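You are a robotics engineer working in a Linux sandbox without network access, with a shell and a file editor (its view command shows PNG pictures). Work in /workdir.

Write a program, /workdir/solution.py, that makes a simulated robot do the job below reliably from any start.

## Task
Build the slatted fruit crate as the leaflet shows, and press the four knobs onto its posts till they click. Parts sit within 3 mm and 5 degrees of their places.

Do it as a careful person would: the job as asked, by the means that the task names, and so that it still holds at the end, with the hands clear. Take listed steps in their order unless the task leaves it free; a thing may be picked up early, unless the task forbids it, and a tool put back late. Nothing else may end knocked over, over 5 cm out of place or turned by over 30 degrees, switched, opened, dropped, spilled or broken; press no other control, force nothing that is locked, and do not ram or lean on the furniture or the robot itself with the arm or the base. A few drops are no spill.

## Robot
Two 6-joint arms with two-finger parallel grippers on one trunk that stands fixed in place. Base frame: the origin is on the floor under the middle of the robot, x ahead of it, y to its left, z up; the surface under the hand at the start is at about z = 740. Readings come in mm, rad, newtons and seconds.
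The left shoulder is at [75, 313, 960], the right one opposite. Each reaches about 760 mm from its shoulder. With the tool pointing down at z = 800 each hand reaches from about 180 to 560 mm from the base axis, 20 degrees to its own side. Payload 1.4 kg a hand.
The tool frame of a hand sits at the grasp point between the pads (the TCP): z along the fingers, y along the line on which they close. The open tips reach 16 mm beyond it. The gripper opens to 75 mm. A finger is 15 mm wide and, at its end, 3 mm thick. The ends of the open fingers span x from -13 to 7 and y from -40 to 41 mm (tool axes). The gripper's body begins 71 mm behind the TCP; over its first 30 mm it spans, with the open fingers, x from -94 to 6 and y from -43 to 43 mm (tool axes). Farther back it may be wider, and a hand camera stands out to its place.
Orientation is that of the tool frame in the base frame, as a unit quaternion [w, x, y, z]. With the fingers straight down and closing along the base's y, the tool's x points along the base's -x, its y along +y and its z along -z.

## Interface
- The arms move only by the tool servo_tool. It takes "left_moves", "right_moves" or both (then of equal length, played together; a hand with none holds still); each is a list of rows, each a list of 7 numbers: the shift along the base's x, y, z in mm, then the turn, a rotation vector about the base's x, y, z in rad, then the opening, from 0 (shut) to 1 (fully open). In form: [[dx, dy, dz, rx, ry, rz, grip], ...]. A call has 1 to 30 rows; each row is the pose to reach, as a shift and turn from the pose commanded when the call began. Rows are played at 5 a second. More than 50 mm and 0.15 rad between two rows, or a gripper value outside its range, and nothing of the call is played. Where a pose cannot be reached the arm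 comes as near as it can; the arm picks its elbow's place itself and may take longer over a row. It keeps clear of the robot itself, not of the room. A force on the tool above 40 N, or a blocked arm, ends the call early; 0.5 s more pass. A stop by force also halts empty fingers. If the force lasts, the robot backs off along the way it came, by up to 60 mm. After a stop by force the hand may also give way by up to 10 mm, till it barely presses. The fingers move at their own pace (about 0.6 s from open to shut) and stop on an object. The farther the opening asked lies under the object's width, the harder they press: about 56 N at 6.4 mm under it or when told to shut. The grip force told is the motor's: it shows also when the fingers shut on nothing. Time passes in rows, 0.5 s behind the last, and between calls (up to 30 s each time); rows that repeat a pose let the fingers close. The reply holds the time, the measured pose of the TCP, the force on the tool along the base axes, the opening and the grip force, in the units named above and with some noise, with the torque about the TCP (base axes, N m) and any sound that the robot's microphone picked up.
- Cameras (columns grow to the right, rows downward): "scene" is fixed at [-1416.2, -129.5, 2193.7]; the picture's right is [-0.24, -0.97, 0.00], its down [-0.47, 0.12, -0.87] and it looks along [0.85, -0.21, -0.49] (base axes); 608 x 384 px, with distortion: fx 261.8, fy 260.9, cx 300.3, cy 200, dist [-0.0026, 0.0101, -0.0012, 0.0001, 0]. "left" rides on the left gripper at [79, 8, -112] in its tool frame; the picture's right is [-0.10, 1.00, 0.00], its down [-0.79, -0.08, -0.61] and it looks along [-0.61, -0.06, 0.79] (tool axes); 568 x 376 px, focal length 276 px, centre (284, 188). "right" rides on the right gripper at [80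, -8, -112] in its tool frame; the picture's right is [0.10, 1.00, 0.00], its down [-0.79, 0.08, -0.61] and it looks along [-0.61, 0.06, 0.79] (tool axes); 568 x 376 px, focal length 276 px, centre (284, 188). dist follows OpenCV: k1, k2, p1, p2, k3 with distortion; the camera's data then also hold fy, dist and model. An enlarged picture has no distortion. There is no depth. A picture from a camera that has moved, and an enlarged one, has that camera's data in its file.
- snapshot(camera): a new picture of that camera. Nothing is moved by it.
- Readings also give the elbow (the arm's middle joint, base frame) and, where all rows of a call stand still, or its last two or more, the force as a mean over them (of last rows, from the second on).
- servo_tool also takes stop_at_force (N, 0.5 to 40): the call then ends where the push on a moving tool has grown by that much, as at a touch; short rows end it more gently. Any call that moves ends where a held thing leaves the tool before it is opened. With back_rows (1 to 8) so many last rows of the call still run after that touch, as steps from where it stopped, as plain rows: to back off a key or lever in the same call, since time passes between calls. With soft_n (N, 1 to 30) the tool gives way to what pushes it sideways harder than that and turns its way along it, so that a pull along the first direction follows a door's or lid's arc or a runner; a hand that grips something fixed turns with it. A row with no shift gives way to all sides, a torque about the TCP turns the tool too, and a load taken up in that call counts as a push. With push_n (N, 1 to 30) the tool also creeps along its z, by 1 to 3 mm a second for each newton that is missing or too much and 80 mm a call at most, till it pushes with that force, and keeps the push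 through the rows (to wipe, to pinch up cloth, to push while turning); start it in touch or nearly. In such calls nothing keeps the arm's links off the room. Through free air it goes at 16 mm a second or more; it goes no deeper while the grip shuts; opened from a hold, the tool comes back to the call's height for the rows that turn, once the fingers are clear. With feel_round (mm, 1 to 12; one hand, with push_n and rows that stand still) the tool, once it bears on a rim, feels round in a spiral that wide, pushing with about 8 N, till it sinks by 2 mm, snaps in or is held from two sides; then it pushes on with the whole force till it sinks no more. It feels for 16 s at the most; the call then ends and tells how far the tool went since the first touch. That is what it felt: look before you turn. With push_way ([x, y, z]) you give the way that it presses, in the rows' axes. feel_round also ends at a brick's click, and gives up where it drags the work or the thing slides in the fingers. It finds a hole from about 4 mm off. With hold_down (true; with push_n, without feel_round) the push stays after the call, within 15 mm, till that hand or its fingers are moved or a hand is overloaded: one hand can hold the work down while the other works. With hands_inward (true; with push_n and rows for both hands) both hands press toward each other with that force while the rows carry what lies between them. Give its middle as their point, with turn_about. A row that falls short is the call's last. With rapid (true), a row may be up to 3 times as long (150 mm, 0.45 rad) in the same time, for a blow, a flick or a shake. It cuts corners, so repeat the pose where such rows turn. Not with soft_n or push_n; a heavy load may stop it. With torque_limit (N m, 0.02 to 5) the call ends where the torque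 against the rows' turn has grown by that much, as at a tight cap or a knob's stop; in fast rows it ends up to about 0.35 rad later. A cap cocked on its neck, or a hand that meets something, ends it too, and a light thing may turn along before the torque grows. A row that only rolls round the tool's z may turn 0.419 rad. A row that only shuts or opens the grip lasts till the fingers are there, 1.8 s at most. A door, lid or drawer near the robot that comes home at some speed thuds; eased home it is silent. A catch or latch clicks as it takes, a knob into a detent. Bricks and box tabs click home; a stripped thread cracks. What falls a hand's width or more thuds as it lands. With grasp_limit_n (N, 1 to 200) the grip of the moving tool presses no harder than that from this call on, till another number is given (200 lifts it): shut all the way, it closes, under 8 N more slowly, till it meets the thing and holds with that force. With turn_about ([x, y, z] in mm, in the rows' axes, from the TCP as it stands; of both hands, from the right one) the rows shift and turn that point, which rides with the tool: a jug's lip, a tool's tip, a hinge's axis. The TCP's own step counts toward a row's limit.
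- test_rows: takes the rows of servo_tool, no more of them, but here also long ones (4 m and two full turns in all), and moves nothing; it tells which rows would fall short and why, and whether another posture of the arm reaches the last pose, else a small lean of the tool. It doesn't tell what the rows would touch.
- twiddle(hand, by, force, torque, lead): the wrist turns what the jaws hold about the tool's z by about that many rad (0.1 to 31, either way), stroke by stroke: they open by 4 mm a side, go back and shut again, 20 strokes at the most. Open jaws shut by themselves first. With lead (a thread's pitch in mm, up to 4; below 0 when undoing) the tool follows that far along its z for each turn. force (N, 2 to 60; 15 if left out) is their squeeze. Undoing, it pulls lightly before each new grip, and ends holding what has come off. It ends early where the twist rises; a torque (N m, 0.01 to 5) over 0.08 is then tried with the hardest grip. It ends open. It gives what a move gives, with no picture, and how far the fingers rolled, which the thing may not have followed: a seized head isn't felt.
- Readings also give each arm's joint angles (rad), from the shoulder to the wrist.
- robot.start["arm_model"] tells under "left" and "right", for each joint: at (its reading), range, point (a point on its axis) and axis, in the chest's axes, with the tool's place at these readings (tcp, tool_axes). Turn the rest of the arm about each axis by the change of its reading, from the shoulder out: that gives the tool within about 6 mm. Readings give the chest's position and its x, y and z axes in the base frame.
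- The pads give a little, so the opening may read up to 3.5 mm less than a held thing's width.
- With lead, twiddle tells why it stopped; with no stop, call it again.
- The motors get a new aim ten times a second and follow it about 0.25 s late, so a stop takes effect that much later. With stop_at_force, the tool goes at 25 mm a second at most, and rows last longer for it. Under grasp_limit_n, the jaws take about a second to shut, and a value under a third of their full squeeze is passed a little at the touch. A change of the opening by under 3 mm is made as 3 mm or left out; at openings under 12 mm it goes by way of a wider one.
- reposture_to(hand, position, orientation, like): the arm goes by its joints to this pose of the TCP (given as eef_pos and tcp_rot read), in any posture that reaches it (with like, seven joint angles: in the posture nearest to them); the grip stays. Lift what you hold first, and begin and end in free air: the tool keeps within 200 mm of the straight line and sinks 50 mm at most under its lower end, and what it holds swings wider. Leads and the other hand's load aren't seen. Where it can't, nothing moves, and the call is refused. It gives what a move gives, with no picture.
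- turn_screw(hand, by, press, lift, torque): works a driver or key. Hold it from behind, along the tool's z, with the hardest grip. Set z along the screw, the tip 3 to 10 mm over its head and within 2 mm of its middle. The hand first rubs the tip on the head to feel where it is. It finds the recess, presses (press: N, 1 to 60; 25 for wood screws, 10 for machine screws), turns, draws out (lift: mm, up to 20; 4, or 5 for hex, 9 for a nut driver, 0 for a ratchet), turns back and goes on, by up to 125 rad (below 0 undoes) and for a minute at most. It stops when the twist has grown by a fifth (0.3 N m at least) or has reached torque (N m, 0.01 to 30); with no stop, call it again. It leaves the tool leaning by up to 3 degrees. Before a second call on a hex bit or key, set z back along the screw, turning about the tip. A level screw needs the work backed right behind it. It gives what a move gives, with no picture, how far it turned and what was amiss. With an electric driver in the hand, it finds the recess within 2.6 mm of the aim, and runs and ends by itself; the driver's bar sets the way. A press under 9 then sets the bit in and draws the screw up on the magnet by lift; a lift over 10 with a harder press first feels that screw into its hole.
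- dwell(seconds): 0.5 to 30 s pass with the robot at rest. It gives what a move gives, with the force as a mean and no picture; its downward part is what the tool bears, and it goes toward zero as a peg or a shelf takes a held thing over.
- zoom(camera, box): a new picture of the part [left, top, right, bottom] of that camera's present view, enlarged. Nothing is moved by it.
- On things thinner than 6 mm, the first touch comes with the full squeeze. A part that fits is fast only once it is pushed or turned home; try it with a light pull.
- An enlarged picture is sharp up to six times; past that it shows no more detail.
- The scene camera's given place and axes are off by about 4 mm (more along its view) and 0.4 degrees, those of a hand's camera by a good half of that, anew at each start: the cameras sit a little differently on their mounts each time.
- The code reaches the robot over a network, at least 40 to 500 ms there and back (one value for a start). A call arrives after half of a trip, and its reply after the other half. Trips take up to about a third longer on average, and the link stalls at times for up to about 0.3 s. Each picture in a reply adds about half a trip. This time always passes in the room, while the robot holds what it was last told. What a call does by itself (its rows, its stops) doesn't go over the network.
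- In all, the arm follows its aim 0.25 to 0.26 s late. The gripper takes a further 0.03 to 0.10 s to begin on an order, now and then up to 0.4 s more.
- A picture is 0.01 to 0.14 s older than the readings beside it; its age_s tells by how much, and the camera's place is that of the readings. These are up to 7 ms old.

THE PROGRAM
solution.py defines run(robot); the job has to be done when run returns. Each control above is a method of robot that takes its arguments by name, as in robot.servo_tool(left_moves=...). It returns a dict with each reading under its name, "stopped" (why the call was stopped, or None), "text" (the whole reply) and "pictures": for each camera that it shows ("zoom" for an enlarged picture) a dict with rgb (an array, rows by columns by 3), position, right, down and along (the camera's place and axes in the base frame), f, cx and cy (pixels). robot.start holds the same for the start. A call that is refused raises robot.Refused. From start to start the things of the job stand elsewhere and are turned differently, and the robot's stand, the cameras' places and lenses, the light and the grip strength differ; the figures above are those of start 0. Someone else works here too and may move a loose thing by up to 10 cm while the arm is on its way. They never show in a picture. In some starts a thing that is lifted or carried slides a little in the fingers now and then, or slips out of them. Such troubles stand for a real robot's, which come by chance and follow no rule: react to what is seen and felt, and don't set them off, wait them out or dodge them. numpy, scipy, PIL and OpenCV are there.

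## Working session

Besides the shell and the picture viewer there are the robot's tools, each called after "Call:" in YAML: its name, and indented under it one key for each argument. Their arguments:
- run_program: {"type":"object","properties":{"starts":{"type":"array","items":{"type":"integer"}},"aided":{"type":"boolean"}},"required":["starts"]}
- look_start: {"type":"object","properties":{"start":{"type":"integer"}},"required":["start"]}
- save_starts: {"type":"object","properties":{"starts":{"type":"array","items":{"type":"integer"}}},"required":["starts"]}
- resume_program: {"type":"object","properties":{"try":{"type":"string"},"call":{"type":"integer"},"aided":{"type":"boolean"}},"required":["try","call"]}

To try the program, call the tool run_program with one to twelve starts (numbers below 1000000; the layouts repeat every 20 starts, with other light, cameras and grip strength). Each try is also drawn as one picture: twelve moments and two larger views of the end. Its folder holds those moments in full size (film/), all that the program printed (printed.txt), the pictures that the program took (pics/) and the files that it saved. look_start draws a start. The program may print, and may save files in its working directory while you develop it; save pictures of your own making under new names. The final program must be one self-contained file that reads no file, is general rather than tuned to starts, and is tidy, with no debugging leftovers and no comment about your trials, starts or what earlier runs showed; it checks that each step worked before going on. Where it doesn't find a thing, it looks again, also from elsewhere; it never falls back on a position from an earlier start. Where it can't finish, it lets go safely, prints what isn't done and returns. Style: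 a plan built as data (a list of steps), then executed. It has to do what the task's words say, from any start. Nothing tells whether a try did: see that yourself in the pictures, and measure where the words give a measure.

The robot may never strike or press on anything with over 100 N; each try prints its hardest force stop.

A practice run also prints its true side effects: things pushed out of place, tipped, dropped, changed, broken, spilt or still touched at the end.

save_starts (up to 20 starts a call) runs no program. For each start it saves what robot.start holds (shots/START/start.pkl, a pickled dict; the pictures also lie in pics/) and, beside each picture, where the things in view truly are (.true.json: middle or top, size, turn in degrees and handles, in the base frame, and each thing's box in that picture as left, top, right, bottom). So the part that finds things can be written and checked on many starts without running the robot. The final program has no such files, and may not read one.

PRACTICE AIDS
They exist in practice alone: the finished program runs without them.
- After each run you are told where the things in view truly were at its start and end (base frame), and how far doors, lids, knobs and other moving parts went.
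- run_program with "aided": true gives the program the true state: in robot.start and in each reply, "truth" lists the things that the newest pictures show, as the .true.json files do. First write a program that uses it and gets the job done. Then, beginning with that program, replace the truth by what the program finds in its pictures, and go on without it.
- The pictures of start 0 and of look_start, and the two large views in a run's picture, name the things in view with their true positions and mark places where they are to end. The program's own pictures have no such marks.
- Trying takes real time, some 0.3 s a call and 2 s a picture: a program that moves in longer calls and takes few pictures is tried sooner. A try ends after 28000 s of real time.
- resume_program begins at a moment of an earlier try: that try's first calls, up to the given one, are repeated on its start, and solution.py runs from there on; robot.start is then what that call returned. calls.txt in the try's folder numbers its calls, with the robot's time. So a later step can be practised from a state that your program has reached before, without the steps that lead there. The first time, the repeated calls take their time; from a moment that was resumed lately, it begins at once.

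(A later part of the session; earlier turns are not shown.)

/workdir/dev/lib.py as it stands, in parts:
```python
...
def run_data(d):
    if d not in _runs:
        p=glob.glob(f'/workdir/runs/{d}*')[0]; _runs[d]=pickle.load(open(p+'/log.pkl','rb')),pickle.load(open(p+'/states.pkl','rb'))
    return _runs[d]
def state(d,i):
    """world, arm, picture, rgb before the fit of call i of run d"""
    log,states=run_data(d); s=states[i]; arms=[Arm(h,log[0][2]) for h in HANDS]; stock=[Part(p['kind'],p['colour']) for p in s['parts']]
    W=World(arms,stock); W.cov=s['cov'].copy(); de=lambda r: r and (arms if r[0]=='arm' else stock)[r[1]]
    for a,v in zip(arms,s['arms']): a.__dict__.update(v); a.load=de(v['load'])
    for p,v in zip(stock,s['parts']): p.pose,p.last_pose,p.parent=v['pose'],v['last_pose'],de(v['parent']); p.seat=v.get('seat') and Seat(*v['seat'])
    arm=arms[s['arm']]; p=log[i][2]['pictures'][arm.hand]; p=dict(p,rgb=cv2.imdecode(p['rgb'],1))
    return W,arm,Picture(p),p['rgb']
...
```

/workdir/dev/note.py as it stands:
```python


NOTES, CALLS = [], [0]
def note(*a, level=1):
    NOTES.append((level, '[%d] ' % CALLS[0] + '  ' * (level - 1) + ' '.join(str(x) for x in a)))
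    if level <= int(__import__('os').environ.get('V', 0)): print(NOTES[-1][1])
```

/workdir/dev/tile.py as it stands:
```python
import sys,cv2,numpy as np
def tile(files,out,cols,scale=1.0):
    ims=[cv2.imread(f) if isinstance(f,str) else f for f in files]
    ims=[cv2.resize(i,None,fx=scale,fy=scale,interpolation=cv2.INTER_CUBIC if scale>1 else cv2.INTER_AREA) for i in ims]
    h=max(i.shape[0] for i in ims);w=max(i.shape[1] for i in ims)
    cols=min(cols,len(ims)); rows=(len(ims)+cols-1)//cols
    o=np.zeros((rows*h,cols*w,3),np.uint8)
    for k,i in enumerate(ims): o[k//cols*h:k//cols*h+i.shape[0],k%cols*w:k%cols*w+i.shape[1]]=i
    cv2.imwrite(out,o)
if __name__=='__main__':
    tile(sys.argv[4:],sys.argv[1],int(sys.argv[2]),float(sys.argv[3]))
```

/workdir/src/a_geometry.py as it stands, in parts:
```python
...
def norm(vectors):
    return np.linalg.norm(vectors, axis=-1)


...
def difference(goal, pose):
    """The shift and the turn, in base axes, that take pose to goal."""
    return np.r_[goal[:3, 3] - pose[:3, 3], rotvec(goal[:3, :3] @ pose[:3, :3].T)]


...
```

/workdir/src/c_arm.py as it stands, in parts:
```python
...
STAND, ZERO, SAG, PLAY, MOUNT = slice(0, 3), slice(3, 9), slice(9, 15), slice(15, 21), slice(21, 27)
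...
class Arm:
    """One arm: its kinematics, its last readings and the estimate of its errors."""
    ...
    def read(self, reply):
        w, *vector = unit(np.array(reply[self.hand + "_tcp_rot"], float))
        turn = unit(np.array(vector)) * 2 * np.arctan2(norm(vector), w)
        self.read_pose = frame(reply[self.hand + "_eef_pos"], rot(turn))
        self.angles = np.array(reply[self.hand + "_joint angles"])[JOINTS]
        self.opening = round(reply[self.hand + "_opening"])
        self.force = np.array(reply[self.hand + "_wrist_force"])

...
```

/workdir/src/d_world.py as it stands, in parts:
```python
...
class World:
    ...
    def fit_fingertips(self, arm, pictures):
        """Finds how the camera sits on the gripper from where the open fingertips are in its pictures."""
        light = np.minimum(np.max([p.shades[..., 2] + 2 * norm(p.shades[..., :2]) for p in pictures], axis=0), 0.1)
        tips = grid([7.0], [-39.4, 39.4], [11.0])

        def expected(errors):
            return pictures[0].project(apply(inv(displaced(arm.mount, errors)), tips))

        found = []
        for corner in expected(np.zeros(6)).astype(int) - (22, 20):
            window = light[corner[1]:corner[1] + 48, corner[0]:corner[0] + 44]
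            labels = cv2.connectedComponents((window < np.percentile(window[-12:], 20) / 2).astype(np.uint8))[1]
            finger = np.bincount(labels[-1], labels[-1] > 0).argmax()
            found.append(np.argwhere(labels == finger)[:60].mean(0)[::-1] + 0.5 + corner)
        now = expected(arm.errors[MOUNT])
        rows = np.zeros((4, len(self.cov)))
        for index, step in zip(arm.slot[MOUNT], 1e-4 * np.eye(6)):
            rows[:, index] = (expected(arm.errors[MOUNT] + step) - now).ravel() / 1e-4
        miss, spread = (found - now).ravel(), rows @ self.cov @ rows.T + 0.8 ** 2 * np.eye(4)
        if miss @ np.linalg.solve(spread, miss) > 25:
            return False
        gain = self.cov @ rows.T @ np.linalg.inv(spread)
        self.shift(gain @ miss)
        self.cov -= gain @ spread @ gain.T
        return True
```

Call:
run_program:
  starts: [100,117,110,103]

```text
start 100: the program ran to its end; ended at 199 s after 86 calls; force stops 0; side effects: none; picture: runs/013_start100/film.png
truly, at the start (base frame, mm): crate floor middle [594.0, 69.0, 809.0], turned -109.0 degrees; short plain slat middle [376.0, 378.0, 749.0], turned -95.0 degrees; short plain slat middle [555.0, 287.0, 749.0], turned 0.0 degrees; long plain slat middle [513.0, -297.0, 749.0], turned -1.0 degrees; long plain slat middle [488.0, -127.0, 749.0], turned 0.0 degrees; short plain slat middle [529.0, 340.0, 749.0], turned 3.0 degrees; short plain slat middle [559.0, 396.0, 749.0], turned 0.0 degrees; long red slat middle [481.0, -169.0, 749.0], turned 0.0 degrees; long red slat middle [509.0, -346.0, 749.0], turned 2.0 degrees; short plain slat middle [566.0, 480.0, 749.0], turned -1.0 degrees; short plain slat middle [565.0, 593.0, 749.0], turned 140.0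 degrees; long green slat middle [417.0, -430.0, 749.0], turned -162.0 degrees; long green slat middle [486.0, -238.0, 749.0], turned 5.0 degrees; corner knob middle [360.0, 1.0, 752.0], turned 163.0 degrees; corner knob middle [313.0, 275.0, 752.0], turned -84.0 degrees; corner knob middle [430.0, 95.0, 752.0], turned 60.0 degrees
truly, at the end (base frame, mm): crate floor middle [594.0, 69.0, 809.0], turned -109.0 degrees; short plain slat middle [376.0, 378.0, 749.0], turned -95.0 degrees; short plain slat middle [555.0, 287.0, 749.0], turned 0.0 degrees; long plain slat middle [513.0, -297.0, 749.0], turned -1.0 degrees; long plain slat middle [488.0, -127.0, 749.0], turned 0.0 degrees; short plain slat middle [529.0, 340.0, 749.0], turned 3.0 degrees; short plain slat middle [559.0, 396.0, 749.0], turned 0.0 degrees; long red slat middle [481.0, -169.0, 749.0], turned 0.0 degrees; long red slat middle [509.0, -346.0, 749.0], turned 2.0 degrees; short plain slat middle [566.0, 480.0, 749.0], turned -1.0 degrees; short plain slat middle [565.0, 593.0, 749.0], turned 140.0 degrees; long green slat middle [417.0, -430.0, 749.0], turned -162.0 degrees; long green slat middle [486.0, -238.0, 749.0], turned 5.0 degrees; corner knob middle [360.0, 1.0, 752.0], turned 163.0 degrees; corner knob middle [313.0, 275.0, 752.0], turned -84.0 degrees; corner knob middle [430.0, 95.0, 752.0], turned 60.0 degrees
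[13] FAIL find the parts: the right camera does not show the fingertips
[27] FAIL find the parts: the right camera does not show the fingertips
[41] FAIL find the parts: the right camera does not show the fingertips
[55] FAIL find the parts: the right camera does not show the fingertips
[69] FAIL find the parts: the right camera does not show the fingertips
[83] FAIL find the parts: the right camera does not show the fingertips
Not done: find the parts; bring the floor within reach; first two short slats; two long plain slats; second two short slats; two long red slats; last two short slats; two long green slats; four knobs; take the hands away
calls 86 cpu 58 sim 199

start 117: the program ran to its end; ended at 778 s after 553 calls; force stops 0; side effects: none; picture: runs/013_start117/film.png
truly, at the start (base frame, mm): crate floor middle [534.0, 45.0, 809.0], turned -90.0 degrees; short plain slat middle [537.0, 301.0, 749.0], turned 22.0 degrees; short plain slat middle [345.0, 183.0, 749.0], turned 94.0 degrees; long plain slat middle [502.0, -299.0, 749.0], turned -5.0 degrees; long plain slat middle [496.0, -135.0, 749.0], turned 4.0 degrees; short plain slat middle [411.0, 304.0, 749.0], turned 88.0 degrees; short plain slat middle [563.0, 397.0, 749.0], turned 6.0 degrees; long red slat middle [537.0, -194.0, 749.0], turned 1.0 degrees; long red slat middle [606.0, -370.0, 749.0], turned 179.0 degrees; short plain slat middle [522.0, 455.0, 749.0], turned -2.0 degrees; short plain slat middle [606.0, 587.0, 749.0], turned 130.0 degrees; long green slat middle [466.0, -483.0, 749.0], turned -174.0 degrees; long green slat middle [545.0, -238.0, 749.0], turned 0.0 degrees; corner knob middle [501.0, 525.0, 752.0], turned 33.0 degrees; corner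 knob middle [392.0, 54.0, 752.0], turned -92.0 degrees; corner knob middle [370.0, 462.0, 752.0], turned 51.0 degrees
truly, at the end (base frame, mm): crate floor middle [482.0, 71.0, 809.0], turned -124.0 degrees; short plain slat middle [418.0, -24.0, 765.0], turned -34.0 degrees; short plain slat middle [546.0, 167.0, 765.0], turned 146.0 degrees; long plain slat middle [416.0, 115.0, 783.0], turned 56.0 degrees; long plain slat middle [549.0, 27.0, 783.0], turned 57.0 degrees; short plain slat middle [546.0, 167.0, 801.0], turned -34.0 degrees; short plain slat middle [418.0, -23.0, 801.0], turned -34.0 degrees; long red slat middle [549.0, 27.0, 819.0], turned 57.0 degrees; long red slat middle [416.0, 116.0, 819.0], turned -124.0 degrees; short plain slat middle [545.0, 167.0, 837.0], turned -34.0 degrees; short plain slat middle [419.0, -24.0, 837.0], turned 146.0 degrees; long green slat middle [416.0, 115.0, 855.0], turned -123.0 degrees; long green slat middle [548.0, 28.0, 855.0], turned 56.0 degrees; corner knob middle [352.0, 20.0, 877.0], turned -34.0 degrees; corner knob middle [612.0, 123.0, 877.0], turned -48.0 degrees; corner knob middle [485.0, -69.0, 877.0], turned -18.0 degrees
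[368] FAIL two long green slats: the long green slat could not be lined up with the posts
The crate is built.
calls 553 cpu 98 sim 778

start 110: the program ran to its end; ended at 933 s after 652 calls; force stops 0; side effects: none; picture: runs/013_start110/film.png
truly, at the start (base frame, mm): crate floor middle [623.0, -83.0, 809.0], turned 175.0 degrees; short plain slat middle [662.0, 107.0, 749.0], turned 23.0 degrees; short plain slat middle [439.0, 80.0, 749.0], turned 80.0 degrees; long plain slat middle [554.0, -386.0, 749.0], turned -2.0 degrees; long plain slat middle [521.0, -219.0, 749.0], turned 1.0 degrees; short plain slat middle [536.0, 215.0, 749.0], turned 0.0 degrees; short plain slat middle [626.0, 285.0, 749.0], turned -8.0 degrees; long red slat middle [489.0, -285.0, 749.0], turned 6.0 degrees; long red slat middle [496.0, -470.0, 749.0], turned -4.0 degrees; short plain slat middle [611.0, 384.0, 749.0], turned 17.0 degrees; short plain slat middle [570.0, 503.0, 749.0], turned 22.0 degrees; long green slat middle [526.0, -595.0, 749.0], turned 145.0 degrees; long green slat middle [520.0, -338.0, 749.0], turned 0.0 degrees; corner knob middle [504.0, 53.0, 752.0], turned 134.0 degrees; corner knob middle [408.0, 411.0, 752.0], turned -120.0 degrees; corner knob middle [477.0, 342.0, 752.0], turned 166.0 degrees
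truly, at the end (base frame, mm): crate floor middle [444.0, 9.0, 809.0], turned -126.0 degrees; short plain slat middle [377.0, -84.0, 837.0], turned -36.0 degrees; short plain slat middle [376.0, -83.0, 765.0], turned 144.0 degrees; long plain slat middle [380.0, 56.0, 783.0], turned 54.0 degrees; long plain slat middle [509.0, -38.0, 783.0], turned 54.0 degrees; short plain slat middle [512.0, 102.0, 765.0], turned -36.0 degrees; short plain slat middle [511.0, 102.0, 801.0], turned -36.0 degrees; long red slat middle [509.0, -38.0, 819.0], turned 54.0 degrees; long red slat middle [380.0, 56.0, 819.0], turned 54.0 degrees; short plain slat middle [377.0, -83.0, 801.0], turned -36.0 degrees; short plain slat middle [511.0, 102.0, 837.0], turned -36.0 degrees; long green slat middle [379.0, 56.0, 855.0], turned -126.0 degrees; long green slat middle [510.0, -38.0, 855.0], turned 54.0 degrees; corner knob middle [577.0, 55.0, 877.0], turned 69.0 degrees; corner knob middle [312.0, -36.0, 877.0], turned -148.0 degrees; corner knob middle [441.0, -131.0, 877.0], turned 110.0 degrees
[13] FAIL find the parts: the right camera does not show the fingertips
[27] FAIL find the parts: the right camera does not show the fingertips
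[41] FAIL find the parts: the right camera does not show the fingertips
[202] lost at [514. 239. 884.]
[202] FAIL first two short slats: the short plain slat slipped out of the fingers
The crate is built.
calls 652 cpu 152 sim 933

start 103: the program ran to its end; ended at 461 s after 323 calls; force stops 0; side effects: none; picture: runs/013_start103/film.png
truly, at the start (base frame, mm): crate floor middle [437.0, -171.0, 809.0], turned 10.0 degrees; short plain slat middle [329.0, 8.0, 749.0], turned -13.0 degrees; short plain slat middle [410.0, 71.0, 749.0], turned 0.0 degrees; long plain slat middle [494.0, -500.0, 749.0], turned -180.0 degrees; long plain slat middle [498.0, -339.0, 749.0], turned 10.0 degrees; short plain slat middle [333.0, 136.0, 749.0], turned -4.0 degrees; short plain slat middle [338.0, 198.0, 749.0], turned -1.0 degrees; long red slat middle [210.0, -293.0, 749.0], turned -99.0 degrees; long red slat middle [352.0, -562.0, 749.0], turned -10.0 degrees; short plain slat middle [435.0, 252.0, 749.0], turned -1.0 degrees; short plain slat middle [286.0, 363.0, 749.0], turned -27.0 degrees; long green slat middle [334.0, -680.0, 749.0], turned -9.0 degrees; long green slat middle [495.0, -431.0, 749.0], turned -170.0 degrees; corner knob middle [251.0, -110.0, 752.0], turned 97.0 degrees; corner knob middle [278.0, 73.0, 752.0], turned 3.0 degrees; corner knob middle [490.0, 401.0, 752.0], turned 83.0 degrees
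truly, at the end (base frame, mm): crate floor middle [424.0, -156.0, 809.0], turned -10.0 degrees; short plain slat middle [537.0, -177.0, 765.0], turned 80.0 degrees; short plain slat middle [538.0, -178.0, 801.0], turned 80.0 degrees; long plain slat middle [439.0, -78.0, 783.0], turned 170.0 degrees; long plain slat middle [410.0, -235.0, 783.0], turned -10.0 degrees; short plain slat middle [333.0, 136.0, 749.0], turned -4.0 degrees; short plain slat middle [311.0, -136.0, 765.0], turned -100.0 degrees; long red slat middle [210.0, -293.0, 749.0], turned -99.0 degrees; long red slat middle [352.0, -562.0, 749.0], turned -10.0 degrees; short plain slat middle [311.0, -135.0, 801.0], turned -100.0 degrees; short plain slat middle [286.0, 363.0, 749.0], turned -27.0 degrees; long green slat middle [334.0, -680.0, 749.0], turned -9.0 degrees; long green slat middle [495.0, -431.0, 749.0], turned -170.0 degrees; corner knob middle [251.0, -110.0, 752.0], turned 97.0 degrees; corner knob middle [278.0, 73.0, 752.0], turned 3.0 degrees; corner knob middle [490.0, 401.0, 752.0], turned 83.0 degrees
[240] FAIL two long red slats: the fingers did not get the long red slat
[256] FAIL two long red slats: the fingers did not get the long red slat
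[272] FAIL two long red slats: the fingers did not get the long red slat
[288] FAIL two long red slats: the fingers did not get the long red slat
[304] FAIL two long red slats: the fingers did not get the long red slat
[320] FAIL two long red slats: the fingers did not get the long red slat
Not done: two long red slats; last two short slats; two long green slats; four knobs; take the hands away
calls 323 cpu 71 sim 461
```

```bash
cd /workdir; ls -la --time-style=full-iso runs/013_*/log.pkl | cut -c30-; awk -F'[][]' '$2>=228 && $2<=258' runs/013_start103/notes.txt | cut -c1-150; python3 - <<'EOF'
import pickle
l=pickle.load(open('/workdir/runs/013_start103/log.pkl','rb'))
for i in range(234,243):
    if l[i][0]=='servo_tool': r=l[i][2]; print(i,r['right_eef_pos'],r['right_opening'],r['right_gripper_force'],r['right_wrist_force'],l[i][1]['right_moves'][-1][-1])
EOF
echo; awk -F'[][]' '$2>=345 && $2<=370' runs/013_start117/notes.txt | cut -c1-150
```

```text
0022 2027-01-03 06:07:07.494677969 +0000 runs/013_start100/log.pkl
6504 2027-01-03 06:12:20.058689393 +0000 runs/013_start103/log.pkl
2969 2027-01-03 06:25:49.370718973 +0000 runs/013_start110/log.pkl
2931 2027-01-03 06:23:39.038714209 +0000 runs/013_start117/log.pkl
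[228]   look r [-1.6  1.5 -2.1] c90 l99 l73 l99 s83
[230]   look r [ 0.6  0.6 -0.6] c87 l100 l73 l94 s74
[232]   look r [-0.1  0.1 -0.1] c88 l100 l74 l92 s74
[234]   look r [-0.1  0.1 -0.1] c89 l100 l73 l93 s74
[236]   look r [-0.  0. -0.] c87 l99 l74 l91 s74
[238]   look r [-0.  0.  0.] c88 l100 l71 l94 s74
[238]   at long red slat [  1.2  -2.9 -67. ] [-0.9  0.6  0.5]
[240] FAIL two long red slats: the fingers did not get the long red slat
[242] take right long red slat [ 215. -290.  749.] hold [-73.   0.  10.] 0.0
[244]   look r [-0.7  1.3 -2.2] c91 l100 l78 l96 s86
[246]   look r [-0.   0.2 -0.2] c87 l99 l72 l93 s69
[248]   look r [-0.1  0.1 -0.1] c87 l99 l71 l92 s74
[250]   look r [-0.  0. -0.] c87 l99 l71 l93 s69
[252]   look r [-0.  0. -0.] c88 l99 l72 l93 s69
[254]   look r [0. 0. 0.] c88 l99 l71 l94 s74
[254]   at long red slat [ -0.5  -2.5 -65.7] [-0.6  0.4  0.5]
[256] FAIL two long red slats: the fingers did not get the long red slat
[258] take right long red slat [ 215. -290.  749.] hold [-73.   0.  10.] 0.0
235 [195.7, -367.2, 827.2] 39.2 0.1 [0.1, -0.2, 1.0] 0.5066666666666667
237 [195.7, -367.2, 827.2] 39.2 0.0 [0.2, 2.1, 1.0] 0.5066666666666667
239 [196.3, -366.9, 826.3] 39.2 0.0 [1.6, -1.5, 0.2] 0.5066666666666667
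240 [196.4, -366.9, 826.3] 0.0 41.0 [0.5, -0.2, 0.6] 0.0
241 [196.4, -366.9, 826.3] 36.0 0.1 [-0.8, -0.9, -0.3] 0.48
242 [195.7, -366.9, 919.8] 36.0 0.0 [-0.9, -0.2, -2.2] 0.48

[345]   look r [ 0.4 -1.   0.8] l93
[345]   at long green slat [-0.4  1.7 -1.1] [0.2 0.1 0.3]
[348]   look r [-0.1 -0.   0. ] l94 l100
[352]   look r [-0.1 -0.3  1. ] c81 l94 l99 l92 s96 s89 k100 k100
[354]   look r [-0.2 -0.3  0.3] c86 l92 l100 s59 s100 s86 s96 k100 k100
[354]   line up [-1.8  1.3  1.9 -1.8  0.8  0.6]
[356]   look r [-0.3  0.5  1. ] c85 l92 l99 l89 s97 s93 s91 k100 k100
[356]   line up [ 1.6 -0.   6.5  1.6  0.1  7. ]
[358]   look r [-0.3  0.5 -0.2] c84 l94 l100 s41 s91 s88 s100 k100 k100
[358]   line up [-1.   1.3  1.1 -1.   1.3 -0.1]
[360]   look r [ 0.5 -1.1  0. ] c86 l92 l100 s68 s97 s88 s95 k100 k100
[360]   line up [-0.6 -0.4  3.8 -0.6 -1.2  3.4]
[362]   look r [ 0.3 -0.7  0. ] c86 l90 l100 s90 s94 s89 s92 k100 k100
[362]   line up [-0.2 -0.9  4.5 -0.2 -1.7  4.2]
[364]   look r [-0.   0.5  0.4] c88 l88 l99 s64 s100 s74 s91 k100 k100
[364]   line up [0.6 0.3 5.  0.6 1.2 6.2]
[366]   look r [-0.2  0.3 -0.1] c85 l92 l100 s48 s94 s87 s93 k100 k100
[366]   line up [-1.1  0.9  2.5 -1.1  1.8  2.6]
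[368]   look r [ 0.4 -1.   1.2] c89 l92 l100 s100 s92 s93 k100 k100
[368]   line up [ 1.1 -1.7  7.4  1.1 -3.1  8.3]
[368] FAIL two long green slats: the long green slat could not be lined up with the posts
[369] set down long green slat [ 550. -150.  749.] 60.0
```

```bash
cd /workdir && export OMP_NUM_THREADS=1 OPENBLAS_NUM_THREADS=1; cat > dev/tips.py <<'EOF'
exec(open('/workdir/dev/lib.py').read()); exec(open('/workdir/dev/note.py').read())
ims=[]
for d in sys.argv[1:]:
    log,st=run_data(d); calls=[i for i in sorted(st)]
    for hand in (1,0):
        cs=[i for i in calls if st[i]['arm']==hand][:6]
        if len(cs)<6: continue
        S=[state(d,i) for i in cs]; pics=[s[2] for s in S]; W,arm=S[-1][:2]
        light=np.minimum(np.max([p.shades[...,2]+2*norm(p.shades[...,:2]) for p in pics],axis=0),0.1)
        e0=arm.errors[MOUNT].copy(); ok=W.fit_fingertips(arm,pics); print(d,arm.hand,ok,e0[:3],arm.errors[MOUNT][:3],getattr(W,'tipdev',None))
        a=cv2.cvtColor(np.clip((light+1.5)*150,0,255).astype(np.uint8),cv2.COLOR_GRAY2BGR); b=S[0][3][...,::-1]
        ims.append(np.vstack([a[115:200,190:380],b[115:200,190:380]]))
tile(ims,'/workdir/dev/t.png',4,1.6)
EOF
sed -i 's/^        if miss @ np.linalg.solve(spread, miss) > 25:/        self.tipdev = np.array(found).ravel().round(1), miss.round(1), round(miss @ np.linalg.solve(spread, miss), 1)  # DEV\n&/' src/d_world.py; python3 dev/tips.py 013_start100 013_start110 013_start117 013_start103
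```

```text
013_start100 right True [-0.06  0.26 -4.93] [ 2.52  0.41 -1.23] (array([209. , 153.5, 361.1, 165.8]), array([-1.3,  9.6,  2.3,  9.5]), np.float64(20.7))
013_start110 right False [ 1.46  0.19 -2.97] [ 1.46  0.19 -2.97] (array([213.8, 154.8, 356. , 166.3]), array([ 4.6, 11.6, -2.7, 10.3]), np.float64(40.8))
013_start110 left True [-5.17  4.32  2.56] [-3.35  1.51  2.65] (array([207.1, 159.8, 362. , 146. ]), array([9.4, 4.4, 7.9, 3.7]), np.float64(16.4))
013_start117 right True [ 3.01 -1.57 -1.55] [ 3.83 -0.62 -2.32] (array([211.6, 155.1, 358.2, 165.6]), array([-1.7,  2.1, -4. , -0.7]), np.float64(10.7))
013_start117 left True [-0.86 -0.45  0.1 ] [0.33 0.47 2.32] (array([205.9, 163.5, 358.8, 150.9]), array([-2.8,  5. , -1.9,  5.4]), np.float64(3.9))
013_start103 right True [ 2.93 -0.23 -1.42] [ 4.89 -1.19 -2.44] (array([213.5, 155. , 359.1, 166.8]), array([ 3.6,  4.1, -0.1,  3.4]), np.float64(7.7))
013_start103 left True [-3.4   0.94  0.12] [-1.74  1.09 -0.91] (array([207.3, 158.6, 357.6, 143.3]), array([ 2.8,  4.2, -0.7,  2.1]), np.float64(8.9))
```

View /workdir/dev/t.png

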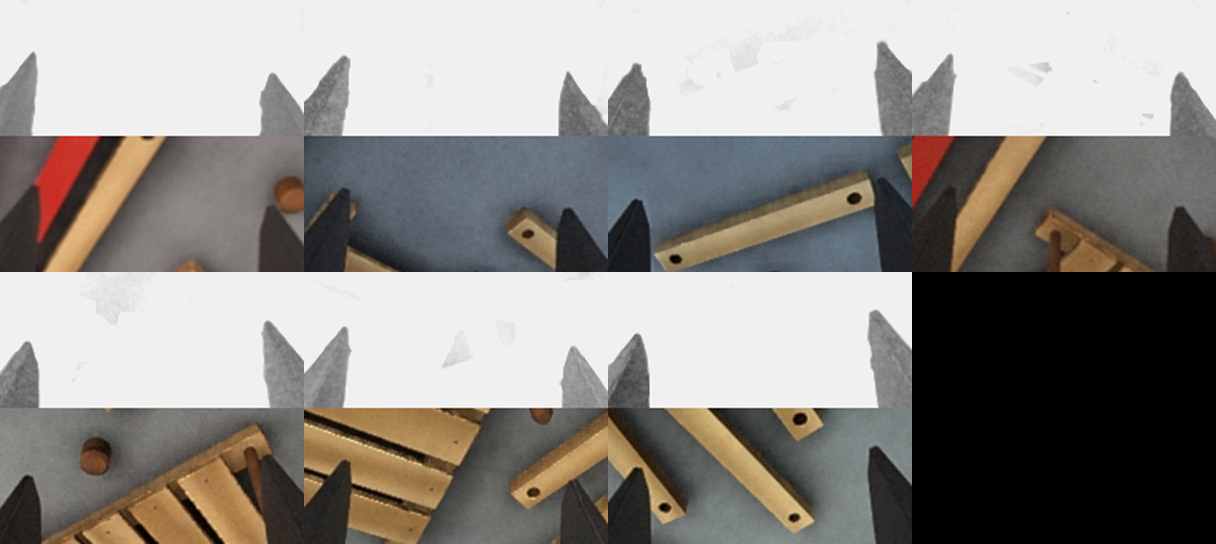

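```bash
cd /workdir && export OMP_NUM_THREADS=1 OPENBLAS_NUM_THREADS=1; python3 - <<'EOF'
exec(open('/workdir/dev/lib.py').read())
l=run_data('013_start103')[0]
for i in (229,237):
    print([x for x in l[i][2]['text'].splitlines() if not x.startswith(('left','chest','head'))][3:], l[i][2]['stopped'])
a=Arm('right',l[0][2]); print(a.shoulder, a.points)
from collections import Counter
C=Counter()
for d in ('013_start103','013_start110','013_start117'):
    for n,kw,r in run_data(d)[0][1:]:
        if n=='servo_tool':
            for x in r['text'].splitlines():
                if not x.startswith(('left_','right_','chest','head p','time','left joints allow','right joints allow')): C[''.join(c for c in x if not c.isdigit())[:200]]+=1
for k,v in C.most_common(12): print(v,k)
l=run_data('013_start117')[0]; a=Arm('right',l[0][2]); a.read(l[351][2])
for i in range(353,368,2):
    p=a.read_pose; q=a.angles; a.read(l[i][2]); c=np.array(l[i][1]['right_moves'][-1][:6]); m=difference(a.read_pose,p)
    print(i,len(l[i][1]['right_moves']),c[:3],np.degrees(c[3:]),'->',m[:3],np.degrees(m[3:]),np.degrees(a.angles-q))
EOF
```

```text
['right_wrist_force: [0.4, -0.4, 1.3]', 'right_moment: [0.04, -0.01, -0.02]', 'right_opening: 39.2', 'right_gripper_force: 0.0', 'right_joint angles: [-0.124, -0.279, 0.0, 2.717, 0.731, 1.607, -1.532]', 'right_elbow: [8.2, -292.9, 1213.9]', "right hand out of reach, approached as far as the arm can: row 1 (row 1: the arm would meet the robot's body; short by 22.0 mm and 0.017 rad)", "right joints allow a turn about the tool's z of: [1.396, 0.0]"] None
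['right_wrist_force: [0.2, 2.1, 1.0]', 'right_moment: [0.04, 0.02, -0.02]', 'right_opening: 39.2', 'right_gripper_force: 0.0', 'right_joint angles: [-0.124, -0.279, 0.0, 2.717, 0.731, 1.607, -1.532]', 'right_elbow: [8.2, -292.9, 1213.9]', "right hand out of reach, approached as far as the arm can: row 1 (row 1: the arm would meet the robot's body; short by 7.0 mm and 0.0 rad)", "right joints allow a turn about the tool's z of: [1.396, 0.0]"] None
[  60.1 -299.9  919.1] [[  60.1 -299.9  919.1]
 [  78.1 -291.1  960. ]
 [ 110.1 -275.4 1221.6]
 [ 334.  -165.9 1260.4]
 [ 369.5 -148.5 1186.4]
 [ 333.9 -165.8 1151.1]]
36 right hand out of reach, approached as far as the arm can: row  (row : the arm would meet the robot's body; short by . mm and . rad)
8 heard: snap
1 stopped in row  (left hand): the held thing left the tool; the commanded pose is now the measured one
353 3 [-1.38 -1.33 -9.92] [ 0.09  0.1  -0.41] -> [ -3.   -2.3 -11.7] [-0.15  0.27 -0.54] [ 0.   -1.38  5.21 -3.5   0.23  0.4 ]
355 1 [1.85 0.79 2.44] [ 0.25 -0.21  0.14] -> [3.2 1.5 4.4] [ 0.53 -0.26 -0.04] [-0.11  0.69 -2.23  1.03 -0.4   0.  ]
357 1 [-0.86 -1.23 -2.66] [-0.22 -0.1  -0.04] -> [-1.6 -1.9 -4.8] [-0.31  0.37 -0.02] [-0.11 -0.4   1.83 -1.03  0.06  0.  ]
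359 1 [1.4  0.07 3.24] [ 0.03 -0.48 -0.  ] -> [0.4 0.8 2.9] [-0.21 -0.63  0.01] [ 0.23 -0.17 -0.23  0.    0.52  0.  ]
361 1 [-0.17  0.72  0.31] [0.2  0.08 0.2 ] -> [0.2 0.9 0.5] [ 0.15 -0.05  0.01] [ 0.06  0.   -0.06  0.    0.    0.  ]
363 1 [-0.77  0.71 -0.44] [0.17 0.12 0.21] -> [-1.1  0.5 -0.1] [0.36 0.36 0.54] [-0.06 -0.11  0.06  0.11 -0.57 -0.23]
365 1 [ 0.09 -0.62 -1.35] [-0.32  0.02 -0.23] -> [-0.1 -1.2 -0.7] [-0.   -0.12 -0.24] [-0.11 -0.29  0.8  -0.52  0.   -0.11]
367 1 [1.52 0.34 1.48] [-0.16 -0.18 -0.24] -> [2.2 1.3 2.9] [-0.28 -0.58 -0.47] [ 0.17  0.4  -1.49  0.63  0.69  0.52]
```

```bash
cd /workdir && wc -l src/*.py && cat src/a_geometry.py src/c_arm.py
```

```text
  240 src/a_geometry.py
   93 src/b_picture.py
  114 src/c_arm.py
  368 src/d_world.py
  184 src/e_search.py
  185 src/f_rig.py
  267 src/g_planner.py
  374 src/h_builder.py
   10 src/z_run.py
 1835 total
"""Builds the slatted fruit crate and presses the four knobs onto its posts.

The arms' readings are too coarse to thread a slat onto two posts, so every
step is guided by the hand cameras: a 3D model of all parts is fitted to the
edges in each picture, and one Kalman filter keeps the parts' poses together
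with the arms' errors. The job is a list of steps (PLAN) that Builder executes.
Lengths are in mm and angles in rad; poses are 4 x 4 matrices.
"""
import functools
import itertools
from collections import namedtuple

import cv2
import numpy as np

HANDS = ("left", "right")
TABLE_Z = 740.0
SLAT_WIDTH, SLAT_HEIGHT = 24.0, 18.0
HOLE_RADIUS, HOLE_INSET = 6.0, 15.0
SLAT_LENGTH = {"short": 190.0, "long": 260.0}
POST_X, POST_Y = 115.0, 80.0
POST_RADIUS, POST_TOP = 5.0, 139.0
RUNNER_HEIGHT = 15.0
KNOB_RADIUS, KNOB_HEIGHT, KNOB_DEPTH = 12.0, 24.0, 14.5
BACKGROUND, WOOD, BROWN, RED, GREEN, BLACK = range(6)
UP = np.array([0.0, 0.0, 1.0])


# ---------------------------------------------------------------- geometry

def rot(vector):
    return cv2.Rodrigues(np.asarray(vector, float))[0]


def rotvec(matrix):
    return cv2.Rodrigues(np.ascontiguousarray(matrix[:3, :3]))[0].ravel()


def frame(position=(0, 0, 0), rotation=np.eye(3)):
    pose = np.eye(4)
    pose[:3, :3], pose[:3, 3] = rotation, position
    return pose


def flat(x, y, z, yaw):
    """A level pose, or many of them."""
    x, y, z, yaw = np.broadcast_arrays(x, y, z, yaw)
    cos, sin, zero = np.cos(yaw), np.sin(yaw), np.zeros(yaw.shape)
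    rows = [cos, -sin, zero, x, sin, cos, zero, y, zero, zero, zero + 1, z, zero, zero, zero, zero + 1]
    return np.stack(rows, axis=-1).reshape(*yaw.shape, 4, 4)


def grid(*axes):
    return np.stack(np.meshgrid(*axes, indexing="ij"), axis=-1).reshape(-1, len(axes)).astype(float)


def inv(pose):
    return frame(-pose[:3, :3].T @ pose[:3, 3], pose[:3, :3].T)


def apply(pose, points):
    """Points taken through a pose, or through each of many poses."""
    shift = pose[:3, 3] if pose.ndim == 2 else pose[..., None, :3, 3]
    return np.asarray(points, float) @ np.swapaxes(pose[..., :3, :3], -1, -2) + shift


def yaw_of(pose):
    return np.arctan2(pose[..., 1, 0], pose[..., 0, 0])


def wrap(angle, period=2 * np.pi):
    return (angle + period / 2) % period - period / 2


def norm(vectors):
    return np.linalg.norm(vectors, axis=-1)


def unit(vectors):
    return vectors / (norm(vectors)[..., None] + 1e-12)


def difference(goal, pose):
    """The shift and the turn, in base axes, that take pose to goal."""
    return np.r_[goal[:3, 3] - pose[:3, 3], rotvec(goal[:3, :3] @ pose[:3, :3].T)]


def displaced(pose, step):
    return frame(pose[:3, 3] + step[:3], rot(step[3:]) @ pose[:3, :3])


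def raised(pose, height):
    return frame(UP * height) @ pose


def line(start, goal, step, turn=0.11):
    """Poses along the straight way to goal, at most step and turn apart."""
    way = difference(goal, start)
    count = int(max(norm(way[:3]) / step, norm(way[3:]) / turn)) + 1
    return [displaced(start, way * k / count) for k in range(1, count + 1)]


def twists(axes, centre):
    """Twists (6 x 6) of shifts along three axes and of turns about them at centre."""
    return np.block([[axes, np.cross(centre, axes.T).T], [np.zeros((3, 3)), axes]])


def tool_down(heading, tilt=0.0):
    """Fingers down, camera looking toward heading, tips swung that way by tilt."""
    return rot(UP * heading) @ rot((0, -tilt, 0)) @ np.diag([-1.0, 1.0, -1.0])


class Solid:
    """A convex solid through stacked polygons, with sample points on its edges."""

    def __init__(self, rings, colour, spacing=3.0):
        rings = np.asarray(rings, float)
        self.colour = colour
        self.corners = rings.reshape(-1, 3)
        self.centre = self.corners.mean(0)
        self.radius = norm(self.corners - self.centre).max()
        bands, n = len(rings) - 1, rings.shape[1]
        ahead = np.roll(rings, -1, axis=1)
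        sides = unit(np.cross(ahead[:-1] - rings[:-1], rings[1:] - rings[:-1]))
        self.normals = np.vstack([sides.reshape(-1, 3), -UP, UP])
        self.offsets = (self.normals @ self.corners.T).max(1)
        edges = []
        for k, i in itertools.product(range(bands + 1), range(n)):
            below = (k - 1) * n + i if k else bands * n
            above = k * n + i if k < bands else bands * n + 1
            edges.append((rings[k, i], ahead[k, i], below, above))
            if k < bands:
                edges.append((rings[k, i], rings[k + 1, i], k * n + (i - 1) % n, k * n + i))
        points, steps, faces = [], [], []
        for a, b, *pair in edges:
            count = max(1, round(norm(b - a) / spacing))
            points += [a + (b - a) * (j + 0.5) / count for j in range(count)]
            steps += [(b - a) / count] * count
            faces += [pair] * count
        self.points, self.steps, self.faces = np.array(points), np.array(steps), np.array(faces)
        self.sharp = (self.normals[self.faces[:, 0]] * self.normals[self.faces[:, 1]]).sum(1) < 0.3

    def hit(self, origin, rays):
        """How far each unit ray goes before it enters the solid (inf if it misses), and by which face."""
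        distance, face = np.full(len(rays), np.inf), np.zeros(len(rays), int)
        to_centre = self.centre - origin
        near = np.flatnonzero(to_centre @ to_centre - (rays @ to_centre) ** 2 < self.radius ** 2)
        slope = rays[near] @ self.normals.T
        t = (self.offsets - self.normals @ origin) / np.where(np.abs(slope) < 1e-9, 1e-9, slope)
        entries = np.where(slope < 0, t, -np.inf)
        enter, leave = entries.max(1), np.where(slope < 0, np.inf, t).min(1)
        distance[near] = np.where((enter < leave) & (enter > 0), enter, np.inf)
        face[near] = entries.argmax(1)
        return distance, face

    def clearance(self, points):
        """A lower bound of the points' distances from the solid; negative inside."""
        return (points @ self.normals.T - self.offsets).max(-1)


def rectangle(x0, x1, y0, y1, z):
    return [(x0, y0, z), (x1, y0, z), (x1, y1, z), (x0, y1, z)]


def circle(x, y, z, radius, n=20):
    angles = np.arange(n) * 2 * np.pi / n
    return np.c_[x + radius * np.cos(angles), y + radius * np.sin(angles), np.full(n, z)]


def box(x, y, length, width, z0, z1, colour):
    outline = (x - length / 2, x + length / 2, y - width / 2, y + width / 2)
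    return Solid([rectangle(*outline, z0), rectangle(*outline, z1)], colour)


def turned(x, y, profile, colour):
    return Solid([circle(x, y, z, radius) for z, radius in profile], colour)


POSTS = [(i * POST_X, j * POST_Y) for i, j in ((1, 1), (1, -1), (-1, -1), (-1, 1))]


def crate_solids():
    """The crate floor; its origin lies on the table and its x runs along the runners."""
    runners = [box(0, j * POST_Y, 260, 24, 0, RUNNER_HEIGHT, WOOD) for j in (-1, 1)]
    boards = [box(i * 50.0, 0, 39.6, 183.6, RUNNER_HEIGHT, RUNNER_HEIGHT + 6, WOOD) for i in (-1.5, -0.5, 0.5, 1.5)]
    gaps = [box(0, 0, 150, 182, RUNNER_HEIGHT, RUNNER_HEIGHT + 5.5, BLACK)]
    profile = [(RUNNER_HEIGHT, POST_RADIUS), (POST_TOP - 6, POST_RADIUS), (POST_TOP, 3.0)]
    return runners + boards + gaps + [turned(x, y, profile, BROWN) for x, y in POSTS]


def knob_solids():
    half = KNOB_HEIGHT / 2
    return [turned(0, 0, [(-half, KNOB_RADIUS), (half - 3, KNOB_RADIUS), (half, KNOB_RADIUS - 3)], BROWN)]


@functools.lru_cache(None)
def gripper_solids(opening):
    """Rail and fingers in the tool frame."""
    solids = [box(-43.5, 0, 101, 88, -101, -64, BLACK)]
    sections = [(-66, -94, 29.0), (-48, -62, 23.0), (-18, -26, 9.0), (16, -5, 3.0)]
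    for side, pair in itertools.product((-1, 1), zip(sections, sections[1:])):
        rings = [rectangle(back, 7, *sorted((side * opening / 2, side * (opening / 2 + thick))), z)
                 for z, back, thick in pair]
        solids.append(Solid(rings, BLACK, spacing=8.0))
    return solids


WRIST = turned(-44, 0, [(-250, 45.0), (-101, 34.0)], BLACK)
CAMERA = [box(79, 0, 44, 50, -136, -94, BLACK), box(20, 0, 100, 30, -134, -114, BLACK)]


class Part:
    """A part. Its pose (None while unknown) is relative to its parent: the table (None), an arm or the crate.

    It has a seat once it is known to sit in its place on the crate.
    """

    def __init__(self, kind, colour):
        self.kind, self.colour = kind, colour
        self.parent = self.pose = self.last_pose = self.slot = None
        self.seat = None
        self.rims = np.zeros((0, 2, 3))
        if kind == "crate":
            self.solids, self.size = crate_solids(), np.array([260.0, 184.0, POST_TOP])
        elif kind == "knob":
            self.solids, self.size = knob_solids(), np.full(3, KNOB_HEIGHT)
        else:
            self.size = np.array([SLAT_LENGTH[kind], SLAT_WIDTH, SLAT_HEIGHT])
            self.solids = [box(0, 0, *self.size[:2], -SLAT_HEIGHT / 2, SLAT_HEIGHT / 2, colour)]
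            self.holes = np.array([(i * (self.size[0] / 2 - HOLE_INSET), 0, 0) for i in (-1, 1)])
            rims = [circle(x, 0, z * SLAT_HEIGHT / 2, HOLE_RADIUS, 16)[::z]
                    for x in self.holes[:, 0] for z in (-1, 1)]
            self.rims = np.vstack([np.stack([r, (np.roll(r, -1, 0) - np.roll(r, 1, 0)) / 2], 1) for r in rims])
        points = np.vstack([p for solid in self.solids for p in (solid.corners, solid.points)])
        self.cloud = points[np.unique(points // 4, axis=0, return_index=True)[1]]

    def __repr__(self):
        name = {WOOD: "plain ", RED: "red ", GREEN: "green "}.get(self.colour)
        return f"{self.kind} {name}slat" if self.kind in SLAT_LENGTH else self.kind


# ---------------------------------------------------------------- arms

JOINTS = [0, 1, 3, 4, 5, 6]
# An arm's unknown errors: where it stands, its joints' zeros, their sag and
# their present play, and how its camera sits on the gripper.
STAND, ZERO, SAG, PLAY, MOUNT = slice(0, 3), slice(3, 9), slice(9, 15), slice(15, 21), slice(21, 27)
ARM_SIGMA = np.r_[1.0, 1.0, 3.0, [0.012] * 3, [0.035] * 3, [0.004] * 6, [0.004] * 3, [0.012] * 3,
                  [2.5] * 3, [0.004] * 3]


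def cross_matrices(axes):
    return np.cross(np.eye(3), axes[:, None, :])


class Arm:
    """One arm: its kinematics, its last readings and the estimate of its errors."""

    def __init__(self, hand, start):
        self.hand, self.side = hand, 1 if hand == "left" else -1
        model = start["arm_model"][hand]
        chest = frame(start["chest position"], np.array(start["chest axes"]).T)
        self.home, self.limits = np.array(model["at"])[JOINTS], np.array(model["range"])[JOINTS]
        self.points = apply(chest, np.array(model["point"])[JOINTS])
        self.axes = unit(np.array(model["axis"])[JOINTS] @ chest[:3, :3].T)
        self.crosses = cross_matrices(self.axes)
        self.home_pose = frame(start[hand + "_eef_pos"],
                               rot(rotvec(chest[:3, :3] @ np.array(model["tool_axes"]).T)))
        tool, points, _ = self.chain(np.array([0, 0, 1, 1, 1, 0]) * np.pi / 2)
        self.shoulder = points[0]
        self.offset, upper, fore, link = np.diff(points[:5], axis=0)
        self.upper, self.fore, self.link = norm(upper), norm(fore), -link[2]
        self.straight_elbow = np.arctan2(fore[2], fore[0])
        self.wrist = apply(inv(tool), (*points[5, :2], points[4, 2]))
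        self.mount = inv(self.home_pose) @ Picture(start["pictures"][hand]).read_pose
        self.errors, self.slot = np.zeros(len(ARM_SIGMA)), None
        self.grip, self.load = 1.0, None
        self.read(start)

    def read(self, reply):
        w, *vector = unit(np.array(reply[self.hand + "_tcp_rot"], float))
        turn = unit(np.array(vector)) * 2 * np.arctan2(norm(vector), w)
        self.read_pose = frame(reply[self.hand + "_eef_pos"], rot(turn))
        self.angles = np.array(reply[self.hand + "_joint angles"])[JOINTS]
        self.opening = round(reply[self.hand + "_opening"])
        self.force = np.array(reply[self.hand + "_wrist_force"])

    def chain(self, angles):
        """The tool's pose and the joints' points and axes at these angles."""
        turn = (angles - self.home)[:, None, None]
        turns = np.eye(3) + np.sin(turn) * self.crosses + (1 - np.cos(turn)) * self.crosses @ self.crosses
        rotation, shift = np.eye(3), np.zeros(3)
        points, axes = np.empty((6, 3)), np.empty((6, 3))
        for i in range(6):
            points[i], axes[i] = rotation @ self.points[i] + shift, rotation @ self.axes[i]
            rotation = rotation @ turns[i]
            shift = points[i] - rotation @ self.points[i]
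        return frame(shift, rotation) @ self.home_pose, points, axes

    def solve(self, poses):
        """Joint angles for tool poses, and how far (rad) they stay from their limits and from a straight elbow."""
        x, y, z, position = np.moveaxis(poses[..., :3, :], -1, 0)
        wrist = position + poses[..., :3, :3] @ self.wrist - self.shoulder
        outward = unit(wrist * (1, 1, 0))
        pitch = np.arctan2((z * outward).sum(-1), z[..., 2]) % (2 * np.pi)
        out = norm(wrist[..., :2]) - self.offset[0] - self.link * np.sin(pitch)
        up = wrist[..., 2] - self.offset[2] - self.link * np.cos(pitch)
        cosine = (out ** 2 + up ** 2 - self.upper ** 2 - self.fore ** 2) / (2 * self.upper * self.fore)
        bend = np.arccos(np.clip(cosine, -1, 1))
        lean = np.arctan2(out, up) - np.arctan2(self.fore * np.sin(bend), self.upper + self.fore * np.cos(bend))
        elbow = bend + self.straight_elbow
        back = outward * np.cos(pitch)[..., None] - UP * np.sin(pitch)[..., None]
        angles = np.stack([-self.side * np.arctan2(wrist[..., 1], wrist[..., 0]), lean, elbow, pitch - lean - elbow,
                           np.pi / 2 + self.side * np.arcsin(np.clip(np.cross(outward, z)[..., 2], -1, 1)),
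                           self.side * np.arctan2((back * y).sum(-1), (back * x).sum(-1))], axis=-1)
        room = np.minimum(angles - self.limits[:, 0], self.limits[:, 1] - angles).min(-1)
        return angles, np.minimum(room, bend / 3 - np.maximum(cosine - 1, 0))

    def moments(self, angles):
        """Each joint's load by gravity, in arbitrary units near 1."""
        pose, points, axes = self.chain(angles)
        masses = [(2, points[2], 1.0), (3, points[3], 0.8), (6, apply(pose, (-44, 0, -100)), 1.0)]
        return sum(weight * (np.cross(place - points, -UP) * axes).sum(1) * (np.arange(6) < last)
                   for last, place, weight in masses) / np.array([1, 800, 400, 150, 100, 100])

    def joint_errors(self, angles):
        return self.errors[ZERO] + self.errors[SAG] * self.moments(angles) + self.errors[PLAY]

    def correction(self, angles):
        """Takes a pose that is read at these angles to where it truly is."""
        true = self.chain(angles + self.joint_errors(angles))[0]
        return frame(self.errors[STAND]) @ true @ inv(self.chain(angles)[0])

    def tool(self):
        return self.correction(self.angles) @ self.read_pose

    def as_read(self, pose):
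        """What the readings will say when the tool truly is at pose."""
        angles = self.solve(frame(-self.errors[STAND]) @ pose)[0]
        return inv(self.correction(angles - self.joint_errors(angles))) @ pose

    def camera_in_tool(self):
        return displaced(self.mount, self.errors[MOUNT])

    def camera(self):
        return self.tool() @ self.camera_in_tool()

    def jacobian(self, of_camera):
        """Twists of the tool, or of its camera, per unit of each error."""
        _, points, axes = self.chain(self.angles)
        joints = np.vstack([np.cross(points, axes).T, axes.T])
        mount = twists(self.tool()[:3, :3], self.camera()[:3, 3]) * of_camera
        return np.hstack([np.eye(6, 3), joints, joints * self.moments(self.angles), joints, mount])
```

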